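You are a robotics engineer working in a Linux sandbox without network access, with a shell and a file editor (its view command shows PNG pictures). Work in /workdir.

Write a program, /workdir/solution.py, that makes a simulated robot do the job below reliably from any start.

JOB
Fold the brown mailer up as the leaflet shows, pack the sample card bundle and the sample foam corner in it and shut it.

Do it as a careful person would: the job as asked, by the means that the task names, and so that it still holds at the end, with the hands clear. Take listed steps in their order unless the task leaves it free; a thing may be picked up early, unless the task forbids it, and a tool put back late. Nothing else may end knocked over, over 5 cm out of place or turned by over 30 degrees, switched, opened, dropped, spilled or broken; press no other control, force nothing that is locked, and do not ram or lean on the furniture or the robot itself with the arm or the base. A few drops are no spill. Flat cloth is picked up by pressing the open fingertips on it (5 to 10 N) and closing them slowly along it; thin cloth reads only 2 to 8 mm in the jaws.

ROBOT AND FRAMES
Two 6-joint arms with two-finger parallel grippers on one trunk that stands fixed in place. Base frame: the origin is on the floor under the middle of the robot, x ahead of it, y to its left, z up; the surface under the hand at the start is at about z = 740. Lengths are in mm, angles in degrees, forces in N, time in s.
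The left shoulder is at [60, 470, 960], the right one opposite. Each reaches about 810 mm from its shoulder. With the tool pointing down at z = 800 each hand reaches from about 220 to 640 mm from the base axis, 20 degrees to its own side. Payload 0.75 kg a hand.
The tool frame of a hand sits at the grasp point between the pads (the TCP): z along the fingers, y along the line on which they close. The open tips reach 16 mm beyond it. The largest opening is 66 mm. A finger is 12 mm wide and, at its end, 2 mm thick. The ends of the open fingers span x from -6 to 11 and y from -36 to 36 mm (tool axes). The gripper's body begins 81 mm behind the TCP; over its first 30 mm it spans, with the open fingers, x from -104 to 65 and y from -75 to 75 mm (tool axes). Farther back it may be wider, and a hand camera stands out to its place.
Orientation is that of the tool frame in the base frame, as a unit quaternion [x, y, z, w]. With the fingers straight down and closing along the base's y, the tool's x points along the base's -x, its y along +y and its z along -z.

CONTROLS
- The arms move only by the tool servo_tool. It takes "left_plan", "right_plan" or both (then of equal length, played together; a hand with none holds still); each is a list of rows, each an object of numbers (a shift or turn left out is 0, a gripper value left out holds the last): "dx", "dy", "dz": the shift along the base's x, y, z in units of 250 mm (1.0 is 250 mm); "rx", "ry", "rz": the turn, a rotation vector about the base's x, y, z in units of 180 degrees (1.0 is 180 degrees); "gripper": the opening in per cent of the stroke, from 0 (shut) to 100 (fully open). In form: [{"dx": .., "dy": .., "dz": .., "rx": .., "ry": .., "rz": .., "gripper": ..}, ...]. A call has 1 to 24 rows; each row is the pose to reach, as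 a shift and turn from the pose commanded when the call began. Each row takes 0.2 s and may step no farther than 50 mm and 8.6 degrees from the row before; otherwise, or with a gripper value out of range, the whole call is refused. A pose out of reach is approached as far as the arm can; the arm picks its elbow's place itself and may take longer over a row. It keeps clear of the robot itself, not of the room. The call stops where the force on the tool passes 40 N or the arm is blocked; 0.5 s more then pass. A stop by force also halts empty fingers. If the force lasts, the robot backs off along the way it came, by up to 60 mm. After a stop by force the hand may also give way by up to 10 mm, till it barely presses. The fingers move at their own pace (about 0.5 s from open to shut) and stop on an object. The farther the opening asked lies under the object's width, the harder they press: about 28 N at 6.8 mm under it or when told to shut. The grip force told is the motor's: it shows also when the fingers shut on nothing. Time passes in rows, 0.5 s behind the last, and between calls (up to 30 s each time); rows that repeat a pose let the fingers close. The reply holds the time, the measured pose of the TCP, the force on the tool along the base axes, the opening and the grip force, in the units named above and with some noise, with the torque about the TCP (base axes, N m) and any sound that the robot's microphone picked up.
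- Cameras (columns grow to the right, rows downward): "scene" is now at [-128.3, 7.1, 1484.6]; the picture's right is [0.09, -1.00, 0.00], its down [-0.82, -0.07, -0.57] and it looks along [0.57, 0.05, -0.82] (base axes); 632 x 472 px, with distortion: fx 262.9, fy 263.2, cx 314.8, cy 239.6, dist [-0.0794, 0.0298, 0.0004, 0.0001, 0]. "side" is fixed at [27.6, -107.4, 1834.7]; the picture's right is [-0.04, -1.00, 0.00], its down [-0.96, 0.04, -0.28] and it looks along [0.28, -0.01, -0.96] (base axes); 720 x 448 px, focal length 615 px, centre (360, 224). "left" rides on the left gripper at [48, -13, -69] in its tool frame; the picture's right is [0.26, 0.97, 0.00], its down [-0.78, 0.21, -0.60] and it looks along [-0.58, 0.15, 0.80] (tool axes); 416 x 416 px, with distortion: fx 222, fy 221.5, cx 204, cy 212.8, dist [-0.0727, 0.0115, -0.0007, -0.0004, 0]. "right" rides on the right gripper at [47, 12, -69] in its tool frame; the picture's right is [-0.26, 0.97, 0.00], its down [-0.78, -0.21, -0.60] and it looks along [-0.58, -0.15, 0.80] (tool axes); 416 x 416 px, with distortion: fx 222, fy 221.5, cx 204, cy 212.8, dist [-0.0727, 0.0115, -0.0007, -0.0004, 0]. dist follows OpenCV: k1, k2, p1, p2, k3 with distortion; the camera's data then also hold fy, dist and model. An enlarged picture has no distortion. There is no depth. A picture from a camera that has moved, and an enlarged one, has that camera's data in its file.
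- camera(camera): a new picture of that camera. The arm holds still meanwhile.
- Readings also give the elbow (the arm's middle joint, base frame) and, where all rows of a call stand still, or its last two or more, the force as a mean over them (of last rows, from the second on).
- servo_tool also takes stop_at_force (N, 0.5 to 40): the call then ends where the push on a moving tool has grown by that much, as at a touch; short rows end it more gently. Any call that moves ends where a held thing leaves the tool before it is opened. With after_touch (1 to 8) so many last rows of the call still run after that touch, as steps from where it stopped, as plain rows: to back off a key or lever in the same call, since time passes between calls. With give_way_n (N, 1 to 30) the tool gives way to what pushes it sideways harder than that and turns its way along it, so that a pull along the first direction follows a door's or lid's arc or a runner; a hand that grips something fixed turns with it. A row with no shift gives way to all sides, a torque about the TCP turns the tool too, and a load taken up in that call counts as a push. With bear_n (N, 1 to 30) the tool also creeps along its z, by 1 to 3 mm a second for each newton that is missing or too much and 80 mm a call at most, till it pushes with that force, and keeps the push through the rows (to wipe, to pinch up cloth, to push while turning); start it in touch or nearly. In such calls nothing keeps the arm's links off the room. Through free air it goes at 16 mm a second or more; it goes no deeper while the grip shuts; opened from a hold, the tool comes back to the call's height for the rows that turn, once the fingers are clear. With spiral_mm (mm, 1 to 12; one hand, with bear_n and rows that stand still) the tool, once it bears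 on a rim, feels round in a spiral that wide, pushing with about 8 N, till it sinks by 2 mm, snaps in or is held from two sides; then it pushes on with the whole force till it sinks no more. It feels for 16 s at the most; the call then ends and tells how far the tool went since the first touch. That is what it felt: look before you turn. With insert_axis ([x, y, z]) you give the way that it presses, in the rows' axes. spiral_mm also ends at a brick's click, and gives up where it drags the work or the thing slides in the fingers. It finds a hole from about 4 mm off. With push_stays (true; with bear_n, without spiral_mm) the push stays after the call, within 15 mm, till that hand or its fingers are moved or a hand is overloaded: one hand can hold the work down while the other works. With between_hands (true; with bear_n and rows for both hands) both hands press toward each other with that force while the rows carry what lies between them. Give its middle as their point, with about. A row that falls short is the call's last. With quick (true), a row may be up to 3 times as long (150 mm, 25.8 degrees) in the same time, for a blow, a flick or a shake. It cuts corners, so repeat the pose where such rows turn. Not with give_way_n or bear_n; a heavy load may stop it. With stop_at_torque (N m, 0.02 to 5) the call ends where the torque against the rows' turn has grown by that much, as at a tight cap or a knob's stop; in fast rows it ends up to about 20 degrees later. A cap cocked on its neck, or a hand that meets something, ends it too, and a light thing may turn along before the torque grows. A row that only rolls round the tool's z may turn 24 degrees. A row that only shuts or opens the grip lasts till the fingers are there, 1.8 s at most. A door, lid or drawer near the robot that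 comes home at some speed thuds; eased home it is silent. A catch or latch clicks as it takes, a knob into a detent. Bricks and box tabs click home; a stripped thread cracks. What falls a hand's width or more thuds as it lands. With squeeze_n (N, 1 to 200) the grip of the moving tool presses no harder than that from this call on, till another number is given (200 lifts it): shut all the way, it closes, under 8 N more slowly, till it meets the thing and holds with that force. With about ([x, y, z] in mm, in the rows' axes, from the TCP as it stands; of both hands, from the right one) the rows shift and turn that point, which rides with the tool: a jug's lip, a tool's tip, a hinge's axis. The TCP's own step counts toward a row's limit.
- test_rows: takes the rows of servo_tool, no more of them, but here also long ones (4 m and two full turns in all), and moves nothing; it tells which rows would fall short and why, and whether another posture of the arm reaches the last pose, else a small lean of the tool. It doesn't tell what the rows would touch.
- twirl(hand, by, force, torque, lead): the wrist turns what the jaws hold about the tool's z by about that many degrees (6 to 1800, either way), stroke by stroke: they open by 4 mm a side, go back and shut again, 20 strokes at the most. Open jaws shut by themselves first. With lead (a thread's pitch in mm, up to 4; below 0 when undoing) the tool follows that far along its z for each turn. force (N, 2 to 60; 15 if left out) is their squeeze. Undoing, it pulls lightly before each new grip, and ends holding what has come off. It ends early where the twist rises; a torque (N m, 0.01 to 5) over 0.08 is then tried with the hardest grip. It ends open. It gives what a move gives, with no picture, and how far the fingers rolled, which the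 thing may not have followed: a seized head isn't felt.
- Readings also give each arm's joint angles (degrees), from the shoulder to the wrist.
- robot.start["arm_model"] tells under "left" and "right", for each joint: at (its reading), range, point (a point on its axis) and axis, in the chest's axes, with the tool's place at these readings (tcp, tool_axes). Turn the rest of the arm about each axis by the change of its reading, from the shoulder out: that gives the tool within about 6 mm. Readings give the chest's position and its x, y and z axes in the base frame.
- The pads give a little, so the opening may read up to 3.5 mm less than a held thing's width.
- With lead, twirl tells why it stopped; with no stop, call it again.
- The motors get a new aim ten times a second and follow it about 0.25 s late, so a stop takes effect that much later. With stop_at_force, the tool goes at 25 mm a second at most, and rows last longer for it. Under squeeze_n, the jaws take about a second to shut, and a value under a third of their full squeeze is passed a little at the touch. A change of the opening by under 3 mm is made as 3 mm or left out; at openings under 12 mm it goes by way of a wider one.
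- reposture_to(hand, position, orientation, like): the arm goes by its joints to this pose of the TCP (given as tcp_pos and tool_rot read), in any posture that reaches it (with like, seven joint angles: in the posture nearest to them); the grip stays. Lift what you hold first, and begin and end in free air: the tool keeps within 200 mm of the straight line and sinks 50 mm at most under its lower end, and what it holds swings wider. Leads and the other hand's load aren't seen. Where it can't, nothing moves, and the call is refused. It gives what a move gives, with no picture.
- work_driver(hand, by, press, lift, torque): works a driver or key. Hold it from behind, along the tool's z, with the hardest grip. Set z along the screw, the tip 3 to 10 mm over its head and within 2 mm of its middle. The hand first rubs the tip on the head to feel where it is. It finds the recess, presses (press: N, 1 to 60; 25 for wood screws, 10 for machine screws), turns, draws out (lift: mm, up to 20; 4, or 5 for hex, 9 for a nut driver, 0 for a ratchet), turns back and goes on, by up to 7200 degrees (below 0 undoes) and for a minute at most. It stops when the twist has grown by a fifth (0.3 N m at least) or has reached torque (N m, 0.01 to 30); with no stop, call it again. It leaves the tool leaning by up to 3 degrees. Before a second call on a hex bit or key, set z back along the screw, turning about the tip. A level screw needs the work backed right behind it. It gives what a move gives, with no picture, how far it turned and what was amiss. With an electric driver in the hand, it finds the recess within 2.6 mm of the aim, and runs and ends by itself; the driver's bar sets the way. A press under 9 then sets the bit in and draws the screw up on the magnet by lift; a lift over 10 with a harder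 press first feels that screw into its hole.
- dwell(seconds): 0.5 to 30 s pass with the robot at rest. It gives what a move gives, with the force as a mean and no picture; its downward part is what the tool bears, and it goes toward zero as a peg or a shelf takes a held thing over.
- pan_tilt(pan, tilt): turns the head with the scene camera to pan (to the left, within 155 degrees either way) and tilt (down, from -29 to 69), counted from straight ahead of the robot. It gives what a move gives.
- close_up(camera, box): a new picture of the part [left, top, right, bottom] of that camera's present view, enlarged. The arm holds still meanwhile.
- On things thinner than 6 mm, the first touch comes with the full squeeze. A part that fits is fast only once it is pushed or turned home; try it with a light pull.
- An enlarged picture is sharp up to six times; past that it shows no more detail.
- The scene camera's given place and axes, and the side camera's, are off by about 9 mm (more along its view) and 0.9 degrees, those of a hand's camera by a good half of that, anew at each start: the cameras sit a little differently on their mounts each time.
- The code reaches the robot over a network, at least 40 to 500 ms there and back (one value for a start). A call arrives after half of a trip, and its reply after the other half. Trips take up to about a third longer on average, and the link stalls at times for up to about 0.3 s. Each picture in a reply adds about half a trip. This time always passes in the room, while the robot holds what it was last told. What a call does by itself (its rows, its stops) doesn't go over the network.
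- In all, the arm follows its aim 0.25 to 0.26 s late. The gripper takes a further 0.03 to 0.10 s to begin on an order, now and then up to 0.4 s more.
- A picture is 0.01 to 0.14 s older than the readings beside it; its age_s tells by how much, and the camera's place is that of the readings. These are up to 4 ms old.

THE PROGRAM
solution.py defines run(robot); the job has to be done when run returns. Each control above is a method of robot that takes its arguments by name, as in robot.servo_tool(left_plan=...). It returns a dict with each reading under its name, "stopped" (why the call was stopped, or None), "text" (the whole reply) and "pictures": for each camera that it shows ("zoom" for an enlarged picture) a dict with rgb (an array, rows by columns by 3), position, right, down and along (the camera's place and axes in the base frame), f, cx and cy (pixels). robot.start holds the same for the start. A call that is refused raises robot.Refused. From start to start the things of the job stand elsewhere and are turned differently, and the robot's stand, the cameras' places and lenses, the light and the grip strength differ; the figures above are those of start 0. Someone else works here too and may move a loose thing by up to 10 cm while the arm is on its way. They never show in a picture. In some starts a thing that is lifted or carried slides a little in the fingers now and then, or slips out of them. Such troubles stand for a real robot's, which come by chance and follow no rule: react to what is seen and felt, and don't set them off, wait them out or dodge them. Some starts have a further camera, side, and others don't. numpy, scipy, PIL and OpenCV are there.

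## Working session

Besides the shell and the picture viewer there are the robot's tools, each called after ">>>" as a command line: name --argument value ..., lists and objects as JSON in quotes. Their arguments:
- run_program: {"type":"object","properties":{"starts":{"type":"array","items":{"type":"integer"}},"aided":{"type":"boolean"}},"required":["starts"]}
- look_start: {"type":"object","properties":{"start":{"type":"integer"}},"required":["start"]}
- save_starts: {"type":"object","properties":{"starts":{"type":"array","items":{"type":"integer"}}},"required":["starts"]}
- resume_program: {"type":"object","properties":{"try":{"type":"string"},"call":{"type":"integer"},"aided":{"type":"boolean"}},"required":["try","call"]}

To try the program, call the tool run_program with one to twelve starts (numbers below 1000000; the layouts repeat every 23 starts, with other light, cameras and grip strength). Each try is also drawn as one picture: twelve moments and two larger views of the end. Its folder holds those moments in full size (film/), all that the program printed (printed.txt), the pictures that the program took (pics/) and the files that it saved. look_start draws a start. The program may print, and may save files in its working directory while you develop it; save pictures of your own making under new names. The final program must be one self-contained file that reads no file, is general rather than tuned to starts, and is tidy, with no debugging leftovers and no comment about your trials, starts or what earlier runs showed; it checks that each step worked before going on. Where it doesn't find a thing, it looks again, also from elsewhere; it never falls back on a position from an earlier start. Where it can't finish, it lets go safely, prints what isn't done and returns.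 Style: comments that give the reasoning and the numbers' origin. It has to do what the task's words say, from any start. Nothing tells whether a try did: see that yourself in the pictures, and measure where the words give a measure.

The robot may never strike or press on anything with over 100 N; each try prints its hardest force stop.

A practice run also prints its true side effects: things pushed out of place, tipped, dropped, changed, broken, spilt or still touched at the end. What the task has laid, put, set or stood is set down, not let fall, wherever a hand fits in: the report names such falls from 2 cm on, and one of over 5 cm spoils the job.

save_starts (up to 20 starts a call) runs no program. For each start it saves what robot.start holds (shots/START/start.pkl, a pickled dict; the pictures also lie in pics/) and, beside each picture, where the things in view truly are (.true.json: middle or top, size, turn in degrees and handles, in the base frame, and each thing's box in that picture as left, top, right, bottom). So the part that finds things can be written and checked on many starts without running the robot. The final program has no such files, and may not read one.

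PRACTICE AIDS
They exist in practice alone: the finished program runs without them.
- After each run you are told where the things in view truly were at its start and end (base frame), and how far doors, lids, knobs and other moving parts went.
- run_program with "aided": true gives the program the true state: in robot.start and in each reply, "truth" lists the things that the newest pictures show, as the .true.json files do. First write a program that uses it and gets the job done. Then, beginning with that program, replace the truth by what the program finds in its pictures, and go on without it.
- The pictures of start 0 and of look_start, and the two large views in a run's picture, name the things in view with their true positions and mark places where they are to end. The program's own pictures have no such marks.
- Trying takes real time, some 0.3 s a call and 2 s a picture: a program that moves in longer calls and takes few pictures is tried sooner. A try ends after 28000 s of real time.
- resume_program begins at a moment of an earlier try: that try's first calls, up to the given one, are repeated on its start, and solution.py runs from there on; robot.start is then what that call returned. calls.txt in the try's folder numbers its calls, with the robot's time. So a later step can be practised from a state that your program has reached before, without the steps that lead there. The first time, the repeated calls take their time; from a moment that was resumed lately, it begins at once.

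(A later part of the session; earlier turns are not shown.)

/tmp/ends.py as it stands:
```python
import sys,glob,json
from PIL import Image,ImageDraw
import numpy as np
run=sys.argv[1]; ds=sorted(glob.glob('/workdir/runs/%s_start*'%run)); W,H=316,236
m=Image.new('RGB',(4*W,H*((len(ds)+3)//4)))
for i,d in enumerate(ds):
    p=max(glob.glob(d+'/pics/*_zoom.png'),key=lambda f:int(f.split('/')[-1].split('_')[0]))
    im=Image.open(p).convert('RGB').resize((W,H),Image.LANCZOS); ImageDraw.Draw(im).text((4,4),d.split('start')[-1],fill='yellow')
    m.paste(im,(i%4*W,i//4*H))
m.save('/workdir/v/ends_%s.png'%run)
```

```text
truly, at the end (base frame, mm): brown mailer middle [330.0, 11.0, 741.0], turned -91.0 degrees; sample card bundle middle [334.0, 51.0, 751.0], turned -93.0 degrees; brown mailer inside top [334.0, 10.0, 743.0], turned -91.0 degrees; sample foam corner middle [323.0, -10.0, 751.0], turned -93.0 degrees; brown mailer left wall top middle [331.0, 101.0, 804.0], turned to 93.8 degrees (shut 90.0, open 0.0); brown mailer left outer wall middle [331.0, 104.0, 773.0], turned to 89.6 degrees (shut 90.0, open 0.0); brown mailer left front ear middle [300.0, 101.0, 772.0], turned to 89.5 degrees (shut 90.0, open 0.0); brown mailer left inner wall middle [331.0, 97.0, 773.0], turned to 85.6 degrees (shut 90.0, open 0.0); brown mailer right wall top middle [328.0, -80.0, 804.0], turned to 93.8 degrees (shut 90.0, open 0.0); brown mailer left back ear middle [362.0, 100.0, 771.0], turned to 89.5 degrees (shut 90.0, open 0.0); brown mailer left lid wing middle [332.0, 87.0, 780.0], turned to 103.3 degrees (shut 90.0, open 0.0); brown mailer right outer wall middle [328.0, -83.0, 773.0], turned to 89.6 degrees (shut 90.0, open 0.0); brown mailer right front ear middle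 [296.0, -79.0, 772.0], turned to 89.5 degrees (shut 90.0, open 0.0); brown mailer right inner wall middle [328.0, -76.0, 773.0], turned to 85.5 degrees (shut 90.0, open 0.0); brown mailer right back ear middle [359.0, -80.0, 771.0], turned to 89.5 degrees (shut 90.0, open 0.0); brown mailer right lid wing middle [329.0, -70.0, 779.0], turned to 93.1 degrees (shut 90.0, open 0.0)
truly, parts that move: brown mailer left outer wall turns from 90 (shut) to 0 (open) degrees: -0 at the start, -0 to 90.5 on the way, 89.6 at the end; brown mailer left front ear turns from 90 (shut) to 0 (open) degrees: -0 at the start, -49.8 to 167.6 on the way, 89.5 at the end; brown mailer left wall top turns from 90 (shut) to 0 (open) degrees: 0 at the start, -0.6 to 95 on the way, 93.8 at the end; brown mailer front wall turns from 90 (shut) to 0 (open) degrees: 0 at the start, 0 to 154.1 on the way, 89.4 at the end; brown mailer right inner wall turns from 90 (shut) to 0 (open) degrees: 0 at the start, -0.6 to 130.1 on the way, 85.5 at the end; brown mailer left inner wall turns from 90 (shut) to 0 (open) degrees: 0 at the start, 0 to 135.1 on the way, 85.6 at the end; brown mailer right wall top turns from 90 (shut) to 0 (open) degrees: 0 at the start, -0.9 to 95 on the way, 93.8 at the end; brown mailer left back ear turns from 90 (shut) to 0 (open) degrees: 0 at the start, -2.8 to 155.3 on the way, 89.5 at the end
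The mailer is folded, packed and shut.

start 868: the program ran to its end; ended at 1480 s after 703 calls; force stops 0; side effects: none; picture: runs/159_start868/film.png
truly, at the start (base frame, mm): brown mailer middle [248.0, 89.0, 741.0], turned -111.0 degrees; sample card bundle middle [371.0, 436.0, 748.0], turned 152.0 degrees; brown mailer inside top [251.0, 88.0, 743.0], turned -111.0 degrees; sample foam corner middle [351.0, -303.0, 748.0], turned -146.0 degrees; brown mailer right lid wing middle [374.0, -71.0, 741.0], turned to 0.0 degrees (shut 90.0, open 0.0); brown mailer right back ear middle [289.0, -49.0, 741.0], turned to 0.0 degrees (shut 90.0, open 0.0); brown mailer lid middle [411.0, 28.0, 741.0], turned to -0.0 degrees (shut 90.0, open 0.0); brown mailer back wall middle [330.0, 58.0, 741.0], turned to -0.0 degrees (shut 90.0, open 0.0); brown mailer tuck flap middle [489.0, -1.0, 741.0], turned to -0.0 degrees (shut 90.0, open 0.0); brown mailer right outer wall middle [204.0, -28.0, 741.0], turned to -0.0 degrees (shut 90.0, open 0.0); brown mailer right wall top middle [192.0, -61.0, 741.0], turned to 0.0 degrees (shut 90.0, open 0.0); brown mailer right inner wall middle [180.0, -93.0, 741.0], turned to 0.0 degrees (shut 90.0, open 0.0); brown mailer left lid wing middle [448.0, 126.0, 741.0], turned to 0.0 degrees (shut 90.0, open 0.0); brown mailer left inner wall middle [316.0, 271.0, 741.0], turned to 0.0 degrees (shut 90.0, open 0.0); brown mailer left back ear middle [369.0, 166.0, 741.0], turned to 0.0 degrees (shut 90.0, open 0.0); brown mailer left wall top middle [304.0, 239.0, 741.0], turned to 0.0 degrees (shut 90.0, open 0.0)
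truly, at the end (base frame, mm): brown mailer middle [353.0, 5.0, 741.0], turned -87.0 degrees; sample card bundle middle [352.0, 41.0, 751.0], turned 91.0 degrees; brown mailer inside top [357.0, 5.0, 743.0], turned -87.0 degrees; sample foam corner middle [349.0, -20.0, 751.0], turned -89.0 degrees; brown mailer left wall top middle [349.0, 95.0, 804.0], turned to 93.7 degrees (shut 90.0, open 0.0); brown mailer right wall top middle [357.0, -85.0, 804.0], turned to 93.9 degrees (shut 90.0, open 0.0); brown mailer left outer wall middle [348.0, 98.0, 773.0], turned to 89.6 degrees (shut 90.0, open 0.0); brown mailer left front ear middle [317.0, 93.0, 772.0], turned to 89.5 degrees (shut 90.0, open 0.0); brown mailer left inner wall middle [349.0, 91.0, 773.0], turned to 85.6 degrees (shut 90.0, open 0.0); brown mailer right outer wall middle [358.0, -89.0, 773.0], turned to 89.6 degrees (shut 90.0, open 0.0); brown mailer left back ear middle [379.0, 96.0, 771.0], turned to 89.5 degrees (shut 90.0, open 0.0); brown mailer left lid wing middle [350.0, 81.0, 780.0], turned to 103.3 degrees (shut 90.0, open 0.0); brown mailer right inner wall middle [357.0, -82.0, 773.0], turned to 85.5 degrees (shut 90.0, open 0.0); mailer leaflet middle [610.0, -227.0, 873.0], turned -95.0 degrees; brown mailer right lid wing middle [358.0, -75.0, 779.0], turned to 95.2 degrees (shut 90.0, open 0.0); brown mailer right back ear middle [388.0, -84.0, 771.0], turned to 89.5 degrees (shut 90.0, open 0.0)
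truly, parts that move: brown mailer right lid wing turns from 90 (shut) to 0 (open) degrees: 0 at the start, -3.7 to 172 on the way, 95.2 at the end; brown mailer right back ear turns from 90 (shut) to 0 (open) degrees: 0 at the start, -3.5 to 158.2 on the way, 89.5 at the end; brown mailer lid turns from 90 (shut) to 0 (open) degrees: -0 at the start, -13 to 91.4 on the way, 91.4 at the end; brown mailer back wall turns from 90 (shut) to 0 (open) degrees: -0 at the start, -0.2 to 123.9 on the way, 88.4 at the end; brown mailer tuck flap turns from 90 (shut) to 0 (open) degrees: -0 at the start, -0 to 122.8 on the way, 88.2 at the end; brown mailer right outer wall turns from 90 (shut) to 0 (open) degrees: -0 at the start, -0 to 90.5 on the way, 89.6 at the end; brown mailer right wall top turns from 90 (shut) to 0 (open) degrees: 0 at the start, -0.4 to 95 on the way, 93.9 at the end; brown mailer right inner wall turns from 90 (shut) to 0 (open) degrees: 0 at the start, 0 to 129.9 on the way, 85.5 at the end
The mailer is folded, packed and shut.

start 869: the program ran to its end; ended at 1441 s after 739 calls; force stops 0; side effects: none; picture: runs/159_start869/film.png
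truly, at the start (base frame, mm): brown mailer middle [326.0, -28.0, 741.0], turned -123.0 degrees; sample card bundle middle [570.0, 274.0, 748.0], turned -39.0 degrees; brown mailer inside top [329.0, -30.0, 743.0], turned -123.0 degrees; sample foam corner middle [451.0, -327.0, 748.0], turned -56.0 degrees; brown mailer right back ear middle [335.0, -172.0, 741.0], turned to 0.0 degrees (shut 90.0, open 0.0); brown mailer left front ear middle [317.0, 115.0, 741.0], turned to -0.0 degrees (shut 90.0, open 0.0); brown mailer right outer wall middle [257.0, -132.0, 741.0], turned to -0.0 degrees (shut 90.0, open 0.0); brown mailer right wall top middle [238.0, -162.0, 741.0], turned to 0.0 degrees (shut 90.0, open 0.0); brown mailer back wall middle [399.0, -77.0, 741.0], turned to -0.0 degrees (shut 90.0, open 0.0); brown mailer left outer wall middle [395.0, 76.0, 741.0], turned to -0.0 degrees (shut 90.0, open 0.0); brown mailer left wall top middle [414.0, 105.0, 741.0], turned to 0.0 degrees (shut 90.0, open 0.0); brown mailer right inner wall middle [219.0, -190.0, 741.0], turned to 0.0 degrees (shut 90.0, open 0.0); brown mailer right lid wing middle [414.0, -212.0, 741.0], turned to 0.0 degrees (shut 90.0, open 0.0); brown mailer left inner wall middle [433.0, 134.0, 741.0], turned to 0.0 degrees (shut 90.0, open 0.0); brown mailer front wall middle [253.0, 20.0, 741.0], turned to 0.0 degrees (shut 90.0, open 0.0); brown mailer right front ear middle [190.0, -76.0, 741.0], turned to -0.0 degrees (shut 90.0, open 0.0)
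truly, at the end (base frame, mm): brown mailer middle [350.0, 11.0, 741.0], turned -91.0 degrees; sample card bundle middle [350.0, 45.0, 751.0], turned -92.0 degrees; brown mailer inside top [354.0, 11.0, 743.0], turned -91.0 degrees; sample foam corner middle [345.0, -15.0, 751.0], turned -92.0 degrees; brown mailer left wall top middle [351.0, 101.0, 804.0], turned to 93.7 degrees (shut 90.0, open 0.0); brown mailer left front ear middle [319.0, 101.0, 772.0], turned to 89.5 degrees (shut 90.0, open 0.0); brown mailer left outer wall middle [351.0, 104.0, 773.0], turned to 89.6 degrees (shut 90.0, open 0.0); brown mailer right wall top middle [348.0, -79.0, 804.0], turned to 93.7 degrees (shut 90.0, open 0.0); brown mailer left inner wall middle [351.0, 97.0, 773.0], turned to 85.6 degrees (shut 90.0, open 0.0); brown mailer left back ear middle [382.0, 100.0, 771.0], turned to 89.5 degrees (shut 90.0, open 0.0); brown mailer left lid wing middle [352.0, 87.0, 780.0], turned to 103.3 degrees (shut 90.0, open 0.0); brown mailer right outer wall middle [348.0, -83.0, 773.0], turned to 89.6 degrees (shut 90.0, open 0.0); brown mailer right front ear middle [316.0, -79.0, 772.0], turned to 89.5 degrees (shut 90.0, open 0.0); brown mailer right inner wall middle [348.0, -76.0, 773.0], turned to 85.7 degrees (shut 90.0, open 0.0); brown mailer right back ear middle [379.0, -80.0, 771.0], turned to 89.5 degrees (shut 90.0, open 0.0); brown mailer right lid wing middle [349.0, -70.0, 779.0], turned to 93.9 degrees (shut 90.0, open 0.0)
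truly, parts that move: brown mailer right back ear turns from 90 (shut) to 0 (open) degrees: 0 at the start, -3.1 to 156.9 on the way, 89.5 at the end; brown mailer left front ear turns from 90 (shut) to 0 (open) degrees: -0 at the start, -72.3 to 167.4 on the way, 89.5 at the end; brown mailer right outer wall turns from 90 (shut) to 0 (open) degrees: -0 at the start, -0 to 90.5 on the way, 89.6 at the end; brown mailer right wall top turns from 90 (shut) to 0 (open) degrees: 0 at the start, -0.6 to 95 on the way, 93.7 at the end; brown mailer back wall turns from 90 (shut) to 0 (open) degrees: -0 at the start, -0.2 to 123.4 on the way, 89.7 at the end; brown mailer left outer wall turns from 90 (shut) to 0 (open) degrees: -0 at the start, -0 to 90.5 on the way, 89.6 at the end; brown mailer left wall top turns from 90 (shut) to 0 (open) degrees: 0 at the start, -0.8 to 95 on the way, 93.7 at the end; brown mailer right inner wall turns from 90 (shut) to 0 (open) degrees: 0 at the start, 0 to 127.4 on the way, 85.7 at the end
The mailer is folded, packed and shut.

start 870: the program ran to its end; ended at 1416 s after 769 calls; force stops 1, the hardest at 40 N; side effects: none; picture: runs/159_start870/film.png
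truly, at the start (base frame, mm): brown mailer middle [312.0, -130.0, 741.0], turned -77.0 degrees; sample card bundle middle [450.0, 192.0, 748.0], turned -41.0 degrees; brown mailer inside top [316.0, -129.0, 743.0], turned -77.0 degrees; sample foam corner middle [393.0, -464.0, 748.0], turned -72.0 degrees; brown mailer right inner wall middle [355.0, -320.0, 741.0], turned to 0.0 degrees (shut 90.0, open 0.0); brown mailer right wall top middle [347.0, -286.0, 741.0], turned to 0.0 degrees (shut 90.0, open 0.0); brown mailer right outer wall middle [339.0, -252.0, 741.0], turned to -0.0 degrees (shut 90.0, open 0.0); brown mailer left back ear middle [371.0, 1.0, 741.0], turned to 0.0 degrees (shut 90.0, open 0.0); brown mailer right back ear middle [422.0, -223.0, 741.0], turned to 0.0 degrees (shut 90.0, open 0.0); brown mailer left wall top middle [276.0, 26.0, 741.0], turned to 0.0 degrees (shut 90.0, open 0.0); brown mailer left inner wall middle [269.0, 59.0, 741.0], turned to 0.0 degrees (shut 90.0, open 0.0); brown mailer left outer wall middle [284.0, -8.0, 741.0], turned to -0.0 degrees (shut 90.0, open 0.0); brown mailer right front ear middle [253.0, -262.0, 741.0], turned to -0.0 degrees (shut 90.0, open 0.0); brown mailer left lid wing middle [459.0, 11.0, 741.0], turned to 0.0 degrees (shut 90.0, open 0.0); mailer leaflet middle [669.0, -423.0, 873.0], turned -94.0 degrees; brown mailer right lid wing middle [505.0, -195.0, 741.0], turned to 0.0 degrees (shut 90.0, open 0.0)
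truly, at the end (base frame, mm): brown mailer middle [353.0, 7.0, 741.0], turned -85.0 degrees; sample card bundle middle [351.0, 46.0, 751.0], turned -89.0 degrees; brown mailer inside top [357.0, 8.0, 743.0], turned -85.0 degrees; sample foam corner middle [363.0, -15.0, 751.0], turned -179.0 degrees; brown mailer left wall top middle [346.0, 97.0, 804.0], turned to 93.9 degrees (shut 90.0, open 0.0); brown mailer right wall top middle [360.0, -83.0, 804.0], turned to 94.2 degrees (shut 90.0, open 0.0); brown mailer left outer wall middle [345.0, 100.0, 773.0], turned to 89.6 degrees (shut 90.0, open 0.0); brown mailer left front ear middle [314.0, 95.0, 772.0], turned to 89.5 degrees (shut 90.0, open 0.0); brown mailer right front ear middle [328.0, -85.0, 772.0], turned to 89.5 degrees (shut 90.0, open 0.0); brown mailer right outer wall middle [360.0, -86.0, 773.0], turned to 89.6 degrees (shut 90.0, open 0.0); brown mailer left inner wall middle [346.0, 93.0, 773.0], turned to 85.5 degrees (shut 90.0, open 0.0); brown mailer left back ear middle [376.0, 100.0, 771.0], turned to 89.5 degrees (shut 90.0, open 0.0); brown mailer left lid wing middle [348.0, 84.0, 780.0], turned to 103.3 degrees (shut 90.0, open 0.0); brown mailer right inner wall middle [360.0, -79.0, 773.0], turned to 85.2 degrees (shut 90.0, open 0.0); brown mailer right lid wing middle [360.0, -73.0, 779.0], turned to 93.5 degrees (shut 90.0, open 0.0); brown mailer right back ear middle [391.0, -80.0, 771.0], turned to 89.5 degrees (shut 90.0, open 0.0)
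truly, parts that move: brown mailer right inner wall turns from 90 (shut) to 0 (open) degrees: 0 at the start, 0 to 129.3 on the way, 85.2 at the end; brown mailer right wall top turns from 90 (shut) to 0 (open) degrees: 0 at the start, -0.8 to 95 on the way, 94.2 at the end; brown mailer right outer wall turns from 90 (shut) to 0 (open) degrees: -0 at the start, -0 to 90.5 on the way, 89.6 at the end; brown mailer left back ear turns from 90 (shut) to 0 (open) degrees: 0 at the start, -4.4 to 155.9 on the way, 89.5 at the end; brown mailer right back ear turns from 90 (shut) to 0 (open) degrees: 0 at the start, -4.3 to 155.7 on the way, 89.5 at the end; brown mailer left wall top turns from 90 (shut) to 0 (open) degrees: 0 at the start, -0.8 to 95 on the way, 93.9 at the end; brown mailer left inner wall turns from 90 (shut) to 0 (open) degrees: 0 at the start, 0 to 132.4 on the way, 85.5 at the end; brown mailer left outer wall turns from 90 (shut) to 0 (open) degrees: -0 at the start, -0.1 to 90.5 on the way, 89.6 at the end
The mailer is folded, packed and shut.

start 871: the program ran to its end; ended at 1608 s after 719 calls; force stops 0; side effects: none; picture: runs/159_start871/film.png
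truly, at the start (base frame, mm): brown mailer middle [302.0, 71.0, 741.0], turned -92.0 degrees; sample card bundle middle [420.0, 401.0, 748.0], turned -49.0 degrees; brown mailer inside top [306.0, 71.0, 743.0], turned -92.0 degrees; sample foam corner middle [455.0, -177.0, 748.0], turned 13.0 degrees; brown mailer right wall top middle [297.0, -89.0, 741.0], turned to 0.0 degrees (shut 90.0, open 0.0); brown mailer right back ear middle [385.0, -46.0, 741.0], turned to 0.0 degrees (shut 90.0, open 0.0); brown mailer right outer wall middle [298.0, -54.0, 741.0], turned to -0.0 degrees (shut 90.0, open 0.0); brown mailer right inner wall middle [296.0, -123.0, 741.0], turned to 0.0 degrees (shut 90.0, open 0.0); brown mailer right lid wing middle [474.0, -40.0, 741.0], turned to 0.0 degrees (shut 90.0, open 0.0); brown mailer right front ear middle [212.0, -41.0, 741.0], turned to -0.0 degrees (shut 90.0, open 0.0); brown mailer back wall middle [390.0, 68.0, 741.0], turned to -0.0 degrees (shut 90.0, open 0.0); brown mailer lid middle [477.0, 66.0, 741.0], turned to -0.0 degrees (shut 90.0, open 0.0); brown mailer front wall middle [215.0, 74.0, 741.0], turned to 0.0 degrees (shut 90.0, open 0.0); brown mailer left inner wall middle [308.0, 265.0, 741.0], turned to 0.0 degrees (shut 90.0, open 0.0); brown mailer left wall top middle [307.0, 231.0, 741.0], turned to 0.0 degrees (shut 90.0, open 0.0); brown mailer left back ear middle [392.0, 183.0, 741.0], turned to 0.0 degrees (shut 90.0, open 0.0)
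truly, at the end (base frame, mm): brown mailer middle [350.0, 13.0, 741.0], turned -88.0 degrees; sample card bundle middle [352.0, 48.0, 751.0], turned -90.0 degrees; brown mailer inside top [354.0, 14.0, 743.0], turned -88.0 degrees; sample foam corner middle [344.0, -13.0, 751.0], turned -89.0 degrees; brown mailer left wall top middle [348.0, 104.0, 804.0], turned to 93.9 degrees (shut 90.0, open 0.0); brown mailer left outer wall middle [348.0, 107.0, 773.0], turned to 89.6 degrees (shut 90.0, open 0.0); brown mailer left front ear middle [316.0, 103.0, 772.0], turned to 89.5 degrees (shut 90.0, open 0.0); brown mailer right wall top middle [353.0, -77.0, 804.0], turned to 94.1 degrees (shut 90.0, open 0.0); brown mailer left inner wall middle [348.0, 100.0, 773.0], turned to 85.4 degrees (shut 90.0, open 0.0); brown mailer left back ear middle [379.0, 104.0, 771.0], turned to 89.5 degrees (shut 90.0, open 0.0); brown mailer left lid wing middle [349.0, 90.0, 780.0], turned to 103.3 degrees (shut 90.0, open 0.0); brown mailer right outer wall middle [353.0, -80.0, 773.0], turned to 89.6 degrees (shut 90.0, open 0.0); brown mailer right front ear middle [321.0, -78.0, 772.0], turned to 89.5 degrees (shut 90.0, open 0.0); brown mailer right inner wall middle [353.0, -73.0, 773.0], turned to 85.2 degrees (shut 90.0, open 0.0); brown mailer right back ear middle [384.0, -76.0, 771.0], turned to 89.5 degrees (shut 90.0, open 0.0); brown mailer right lid wing middle [354.0, -66.0, 779.0], turned to 95.1 degrees (shut 90.0, open 0.0)
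truly, parts that move: brown mailer right wall top turns from 90 (shut) to 0 (open) degrees: 0 at the start, -0.7 to 95 on the way, 94.1 at the end; brown mailer right back ear turns from 90 (shut) to 0 (open) degrees: 0 at the start, -3.4 to 157.8 on the way, 89.5 at the end; brown mailer right outer wall turns from 90 (shut) to 0 (open) degrees: -0 at the start, -0 to 90.6 on the way, 89.6 at the end; brown mailer right inner wall turns from 90 (shut) to 0 (open) degrees: 0 at the start, -0.6 to 130.2 on the way, 85.2 at the end; brown mailer right lid wing turns from 90 (shut) to 0 (open) degrees: 0 at the start, -4.1 to 172 on the way, 95.1 at the end; brown mailer right front ear turns from 90 (shut) to 0 (open) degrees: -0 at the start, -45.6 to 168 on the way, 89.5 at the end; brown mailer back wall turns from 90 (shut) to 0 (open) degrees: -0 at the start, -0.5 to 125.8 on the way, 90.1 at the end; brown mailer lid turns from 90 (shut) to 0 (open) degrees: -0 at the start, -15.8 to 91.4 on the way, 91.4 at the end
The mailer is folded, packed and shut.

start 872: the program ran to its end; ended at 1383 s after 774 calls; force stops 1, the hardest at 42 N; side effects: none; picture: runs/159_start872/film.png
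truly, at the start (base frame, mm): brown mailer middle [279.0, -58.0, 741.0], turned -113.0 degrees; sample card bundle middle [534.0, 138.0, 748.0], turned -76.0 degrees; brown mailer inside top [282.0, -60.0, 743.0], turned -113.0 degrees; sample foam corner middle [305.0, -322.0, 748.0], turned -94.0 degrees; brown mailer right lid wing middle [398.0, -224.0, 741.0], turned to 0.0 degrees (shut 90.0, open 0.0); brown mailer right back ear middle [313.0, -198.0, 741.0], turned to 0.0 degrees (shut 90.0, open 0.0); brown mailer lid middle [439.0, -127.0, 741.0], turned to -0.0 degrees (shut 90.0, open 0.0); brown mailer back wall middle [360.0, -93.0, 741.0], turned to -0.0 degrees (shut 90.0, open 0.0); brown mailer right outer wall middle [230.0, -173.0, 741.0], turned to -0.0 degrees (shut 90.0, open 0.0); brown mailer right wall top middle [216.0, -206.0, 741.0], turned to 0.0 degrees (shut 90.0, open 0.0); brown mailer right inner wall middle [203.0, -237.0, 741.0], turned to 0.0 degrees (shut 90.0, open 0.0); brown mailer tuck flap middle [515.0, -159.0, 741.0], turned to -0.0 degrees (shut 90.0, open 0.0); brown mailer left lid wing middle [481.0, -30.0, 741.0], turned to 0.0 degrees (shut 90.0, open 0.0); brown mailer right front ear middle [154.0, -130.0, 741.0], turned to -0.0 degrees (shut 90.0, open 0.0); brown mailer left back ear middle [403.0, 13.0, 741.0], turned to 0.0 degrees (shut 90.0, open 0.0); brown mailer front wall middle [198.0, -24.0, 741.0], turned to 0.0 degrees (shut 90.0, open 0.0)
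truly, at the end (base frame, mm): brown mailer middle [351.0, 6.0, 741.0], turned -90.0 degrees; sample card bundle middle [354.0, 41.0, 751.0], turned -92.0 degrees; brown mailer inside top [355.0, 6.0, 743.0], turned -90.0 degrees; sample foam corner middle [344.0, -20.0, 751.0], turned -91.0 degrees; brown mailer left wall top middle [352.0, 96.0, 804.0], turned to 93.8 degrees (shut 90.0, open 0.0); brown mailer right wall top middle [351.0, -84.0, 804.0], turned to 94.1 degrees (shut 90.0, open 0.0); brown mailer left outer wall middle [352.0, 100.0, 773.0], turned to 89.6 degrees (shut 90.0, open 0.0); brown mailer left front ear middle [320.0, 96.0, 772.0], turned to 89.5 degrees (shut 90.0, open 0.0); brown mailer right outer wall middle [351.0, -87.0, 773.0], turned to 89.6 degrees (shut 90.0, open 0.0); brown mailer right front ear middle [319.0, -84.0, 772.0], turned to 89.5 degrees (shut 90.0, open 0.0); brown mailer left inner wall middle [352.0, 92.0, 773.0], turned to 85.6 degrees (shut 90.0, open 0.0); brown mailer right inner wall middle [351.0, -80.0, 773.0], turned to 85.3 degrees (shut 90.0, open 0.0); brown mailer left back ear middle [382.0, 96.0, 771.0], turned to 89.5 degrees (shut 90.0, open 0.0); brown mailer right lid wing middle [352.0, -75.0, 779.0], turned to 93.1 degrees (shut 90.0, open 0.0); brown mailer right back ear middle [382.0, -84.0, 771.0], turned to 89.5 degrees (shut 90.0, open 0.0); brown mailer left lid wing middle [353.0, 83.0, 780.0], turned to 103.2 degrees (shut 90.0, open 0.0)
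truly, parts that move: brown mailer right lid wing turns from 90 (shut) to 0 (open) degrees: 0 at the start, -3.5 to 172 on the way, 93.1 at the end; brown mailer right back ear turns from 90 (shut) to 0 (open) degrees: 0 at the start, -3.5 to 158 on the way, 89.5 at the end; brown mailer lid turns from 90 (shut) to 0 (open) degrees: -0 at the start, -20.3 to 91.4 on the way, 91.4 at the end; brown mailer back wall turns from 90 (shut) to 0 (open) degrees: -0 at the start, -0 to 128.7 on the way, 89.3 at the end; brown mailer right outer wall turns from 90 (shut) to 0 (open) degrees: -0 at the start, -0 to 90.5 on the way, 89.6 at the end; brown mailer right wall top turns from 90 (shut) to 0 (open) degrees: 0 at the start, -1 to 95.1 on the way, 94.1 at the end; brown mailer right inner wall turns from 90 (shut) to 0 (open) degrees: 0 at the start, 0 to 129.4 on the way, 85.3 at the end; brown mailer tuck flap turns from 90 (shut) to 0 (open) degrees: -0 at the start, -0 to 123.2 on the way, 88.2 at the end
The mailer is folded, packed and shut.

start 873: the program ran to its end; ended at 1621 s after 719 calls; force stops 0; side effects: none; picture: runs/159_start873/film.png
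truly, at the start (base frame, mm): brown mailer middle [274.0, -75.0, 741.0], turned -64.0 degrees; sample card bundle middle [377.0, 243.0, 748.0], turned 7.0 degrees; brown mailer inside top [277.0, -73.0, 743.0], turned -64.0 degrees; sample foam corner middle [283.0, -391.0, 748.0], turned -101.0 degrees; brown mailer left back ear middle [302.0, 66.0, 741.0], turned to 0.0 degrees (shut 90.0, open 0.0); brown mailer left lid wing middle [385.0, 96.0, 741.0], turned to 0.0 degrees (shut 90.0, open 0.0); brown mailer back wall middle [353.0, -36.0, 741.0], turned to -0.0 degrees (shut 90.0, open 0.0); brown mailer lid middle [431.0, 1.0, 741.0], turned to -0.0 degrees (shut 90.0, open 0.0); brown mailer left outer wall middle [219.0, 38.0, 741.0], turned to -0.0 degrees (shut 90.0, open 0.0); brown mailer left wall top middle [204.0, 69.0, 741.0], turned to 0.0 degrees (shut 90.0, open 0.0); brown mailer tuck flap middle [505.0, 37.0, 741.0], turned to -0.0 degrees (shut 90.0, open 0.0); brown mailer left inner wall middle [189.0, 100.0, 741.0], turned to 0.0 degrees (shut 90.0, open 0.0); mailer leaflet middle [601.0, -377.0, 873.0], turned -88.0 degrees; brown mailer right lid wing middle [477.0, -93.0, 741.0], turned to 0.0 degrees (shut 90.0, open 0.0); brown mailer right back ear middle [402.0, -140.0, 741.0], turned to 0.0 degrees (shut 90.0, open 0.0); brown mailer front wall middle [195.0, -113.0, 741.0], turned to 0.0 degrees (shut 90.0, open 0.0)
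truly, at the end (base frame, mm): brown mailer middle [348.0, 7.0, 741.0], turned -91.0 degrees; sample card bundle middle [352.0, 43.0, 751.0], turned -93.0 degrees; brown mailer inside top [352.0, 7.0, 743.0], turned -91.0 degrees; sample foam corner middle [342.0, -18.0, 751.0], turned -92.0 degrees; mailer leaflet middle [601.0, -377.0, 873.0], turned -88.0 degrees; brown mailer left wall top middle [350.0, 97.0, 804.0], turned to 93.9 degrees (shut 90.0, open 0.0); brown mailer left outer wall middle [350.0, 101.0, 773.0], turned to 89.6 degrees (shut 90.0, open 0.0); brown mailer right wall top middle [346.0, -83.0, 804.0], turned to 94.1 degrees (shut 90.0, open 0.0); brown mailer left inner wall middle [350.0, 94.0, 773.0], turned to 85.4 degrees (shut 90.0, open 0.0); brown mailer left back ear middle [381.0, 97.0, 771.0], turned to 89.5 degrees (shut 90.0, open 0.0); brown mailer left lid wing middle [351.0, 84.0, 780.0], turned to 103.2 degrees (shut 90.0, open 0.0); brown mailer right outer wall middle [346.0, -86.0, 773.0], turned to 89.6 degrees (shut 90.0, open 0.0); brown mailer right front ear middle [314.0, -82.0, 772.0], turned to 89.5 degrees (shut 90.0, open 0.0); brown mailer right inner wall middle [346.0, -79.0, 773.0], turned to 85.2 degrees (shut 90.0, open 0.0); brown mailer right back ear middle [377.0, -84.0, 771.0], turned to 89.5 degrees (shut 90.0, open 0.0); brown mailer right lid wing middle [347.0, -73.0, 779.0], turned to 95.3 degrees (shut 90.0, open 0.0)
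truly, parts that move: brown mailer left back ear turns from 90 (shut) to 0 (open) degrees: 0 at the start, -1.9 to 155.3 on the way, 89.5 at the end; brown mailer left lid wing turns from 90 (shut) to 0 (open) degrees: 0 at the start, -14 to 172 on the way, 103.2 at the end; brown mailer back wall turns from 90 (shut) to 0 (open) degrees: -0 at the start, -0.1 to 124.6 on the way, 89.9 at the end; brown mailer lid turns from 90 (shut) to 0 (open) degrees: -0 at the start, -12.2 to 91.3 on the way, 91.3 at the end; brown mailer left outer wall turns from 90 (shut) to 0 (open) degrees: -0 at the start, -0 to 90.5 on the way, 89.6 at the end; brown mailer left wall top turns from 90 (shut) to 0 (open) degrees: 0 at the start, -1.2 to 95 on the way, 93.9 at the end; brown mailer tuck flap turns from 90 (shut) to 0 (open) degrees: -0 at the start, -0 to 121.3 on the way, 88.3 at the end; brown mailer left inner wall turns from 90 (shut) to 0 (open) degrees: 0 at the start, 0 to 136.8 on the way, 85.4 at the end
The mailer is folded, packed and shut.
```

```bash
cd /workdir; python3 /tmp/ends.py 159; ls v/ends_159.png; for d in runs/159_start*; do echo "$d: $(cat $d/printed.txt)"; done; cmp solution.py /tmp/solution_158.py && echo same
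```

```text
v/ends_159.png
runs/159_start862: The mailer is folded, packed and shut.
runs/159_start863: The mailer is folded, packed and shut.
runs/159_start864: The mailer is folded, packed and shut.
runs/159_start865: The mailer is folded, packed and shut.
runs/159_start866: The mailer is folded, packed and shut.
runs/159_start867: The mailer is folded, packed and shut.
runs/159_start868: The mailer is folded, packed and shut.
runs/159_start869: The mailer is folded, packed and shut.
runs/159_start870: The mailer is folded, packed and shut.
runs/159_start871: The mailer is folded, packed and shut.
runs/159_start872: The mailer is folded, packed and shut.
runs/159_start873: The mailer is folded, packed and shut.
same
```

View /workdir/v/ends_159.png

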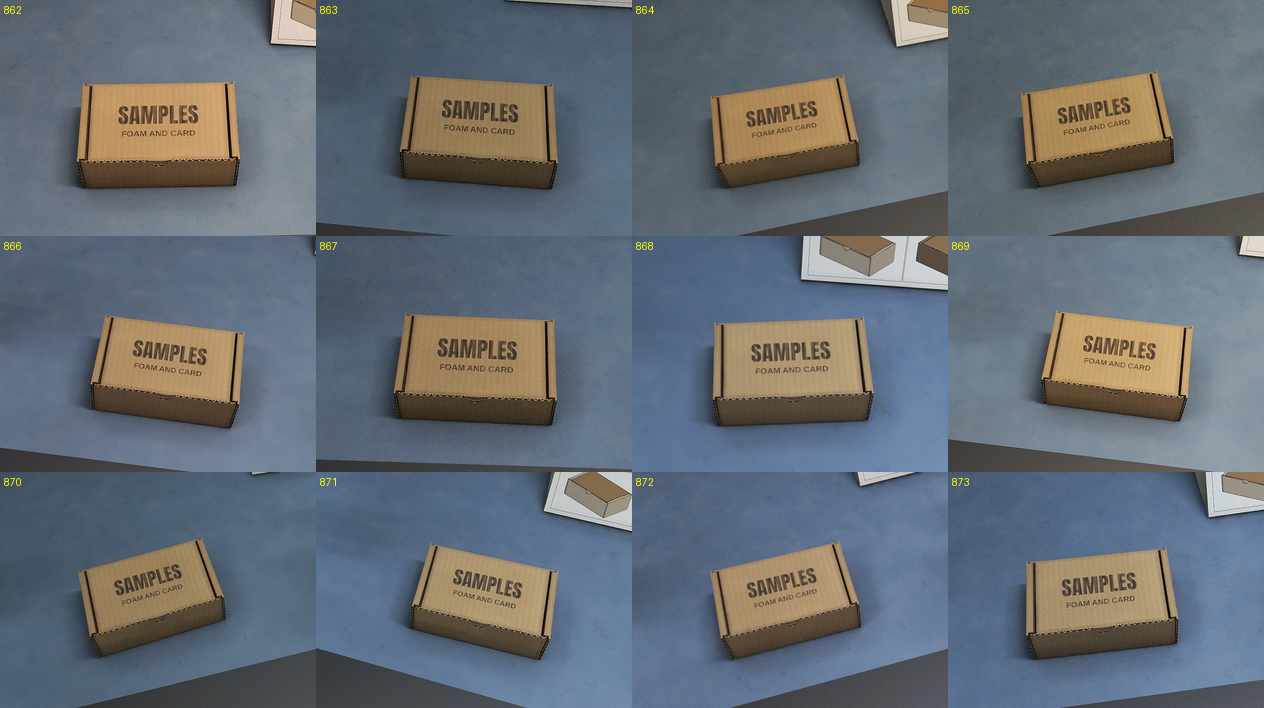

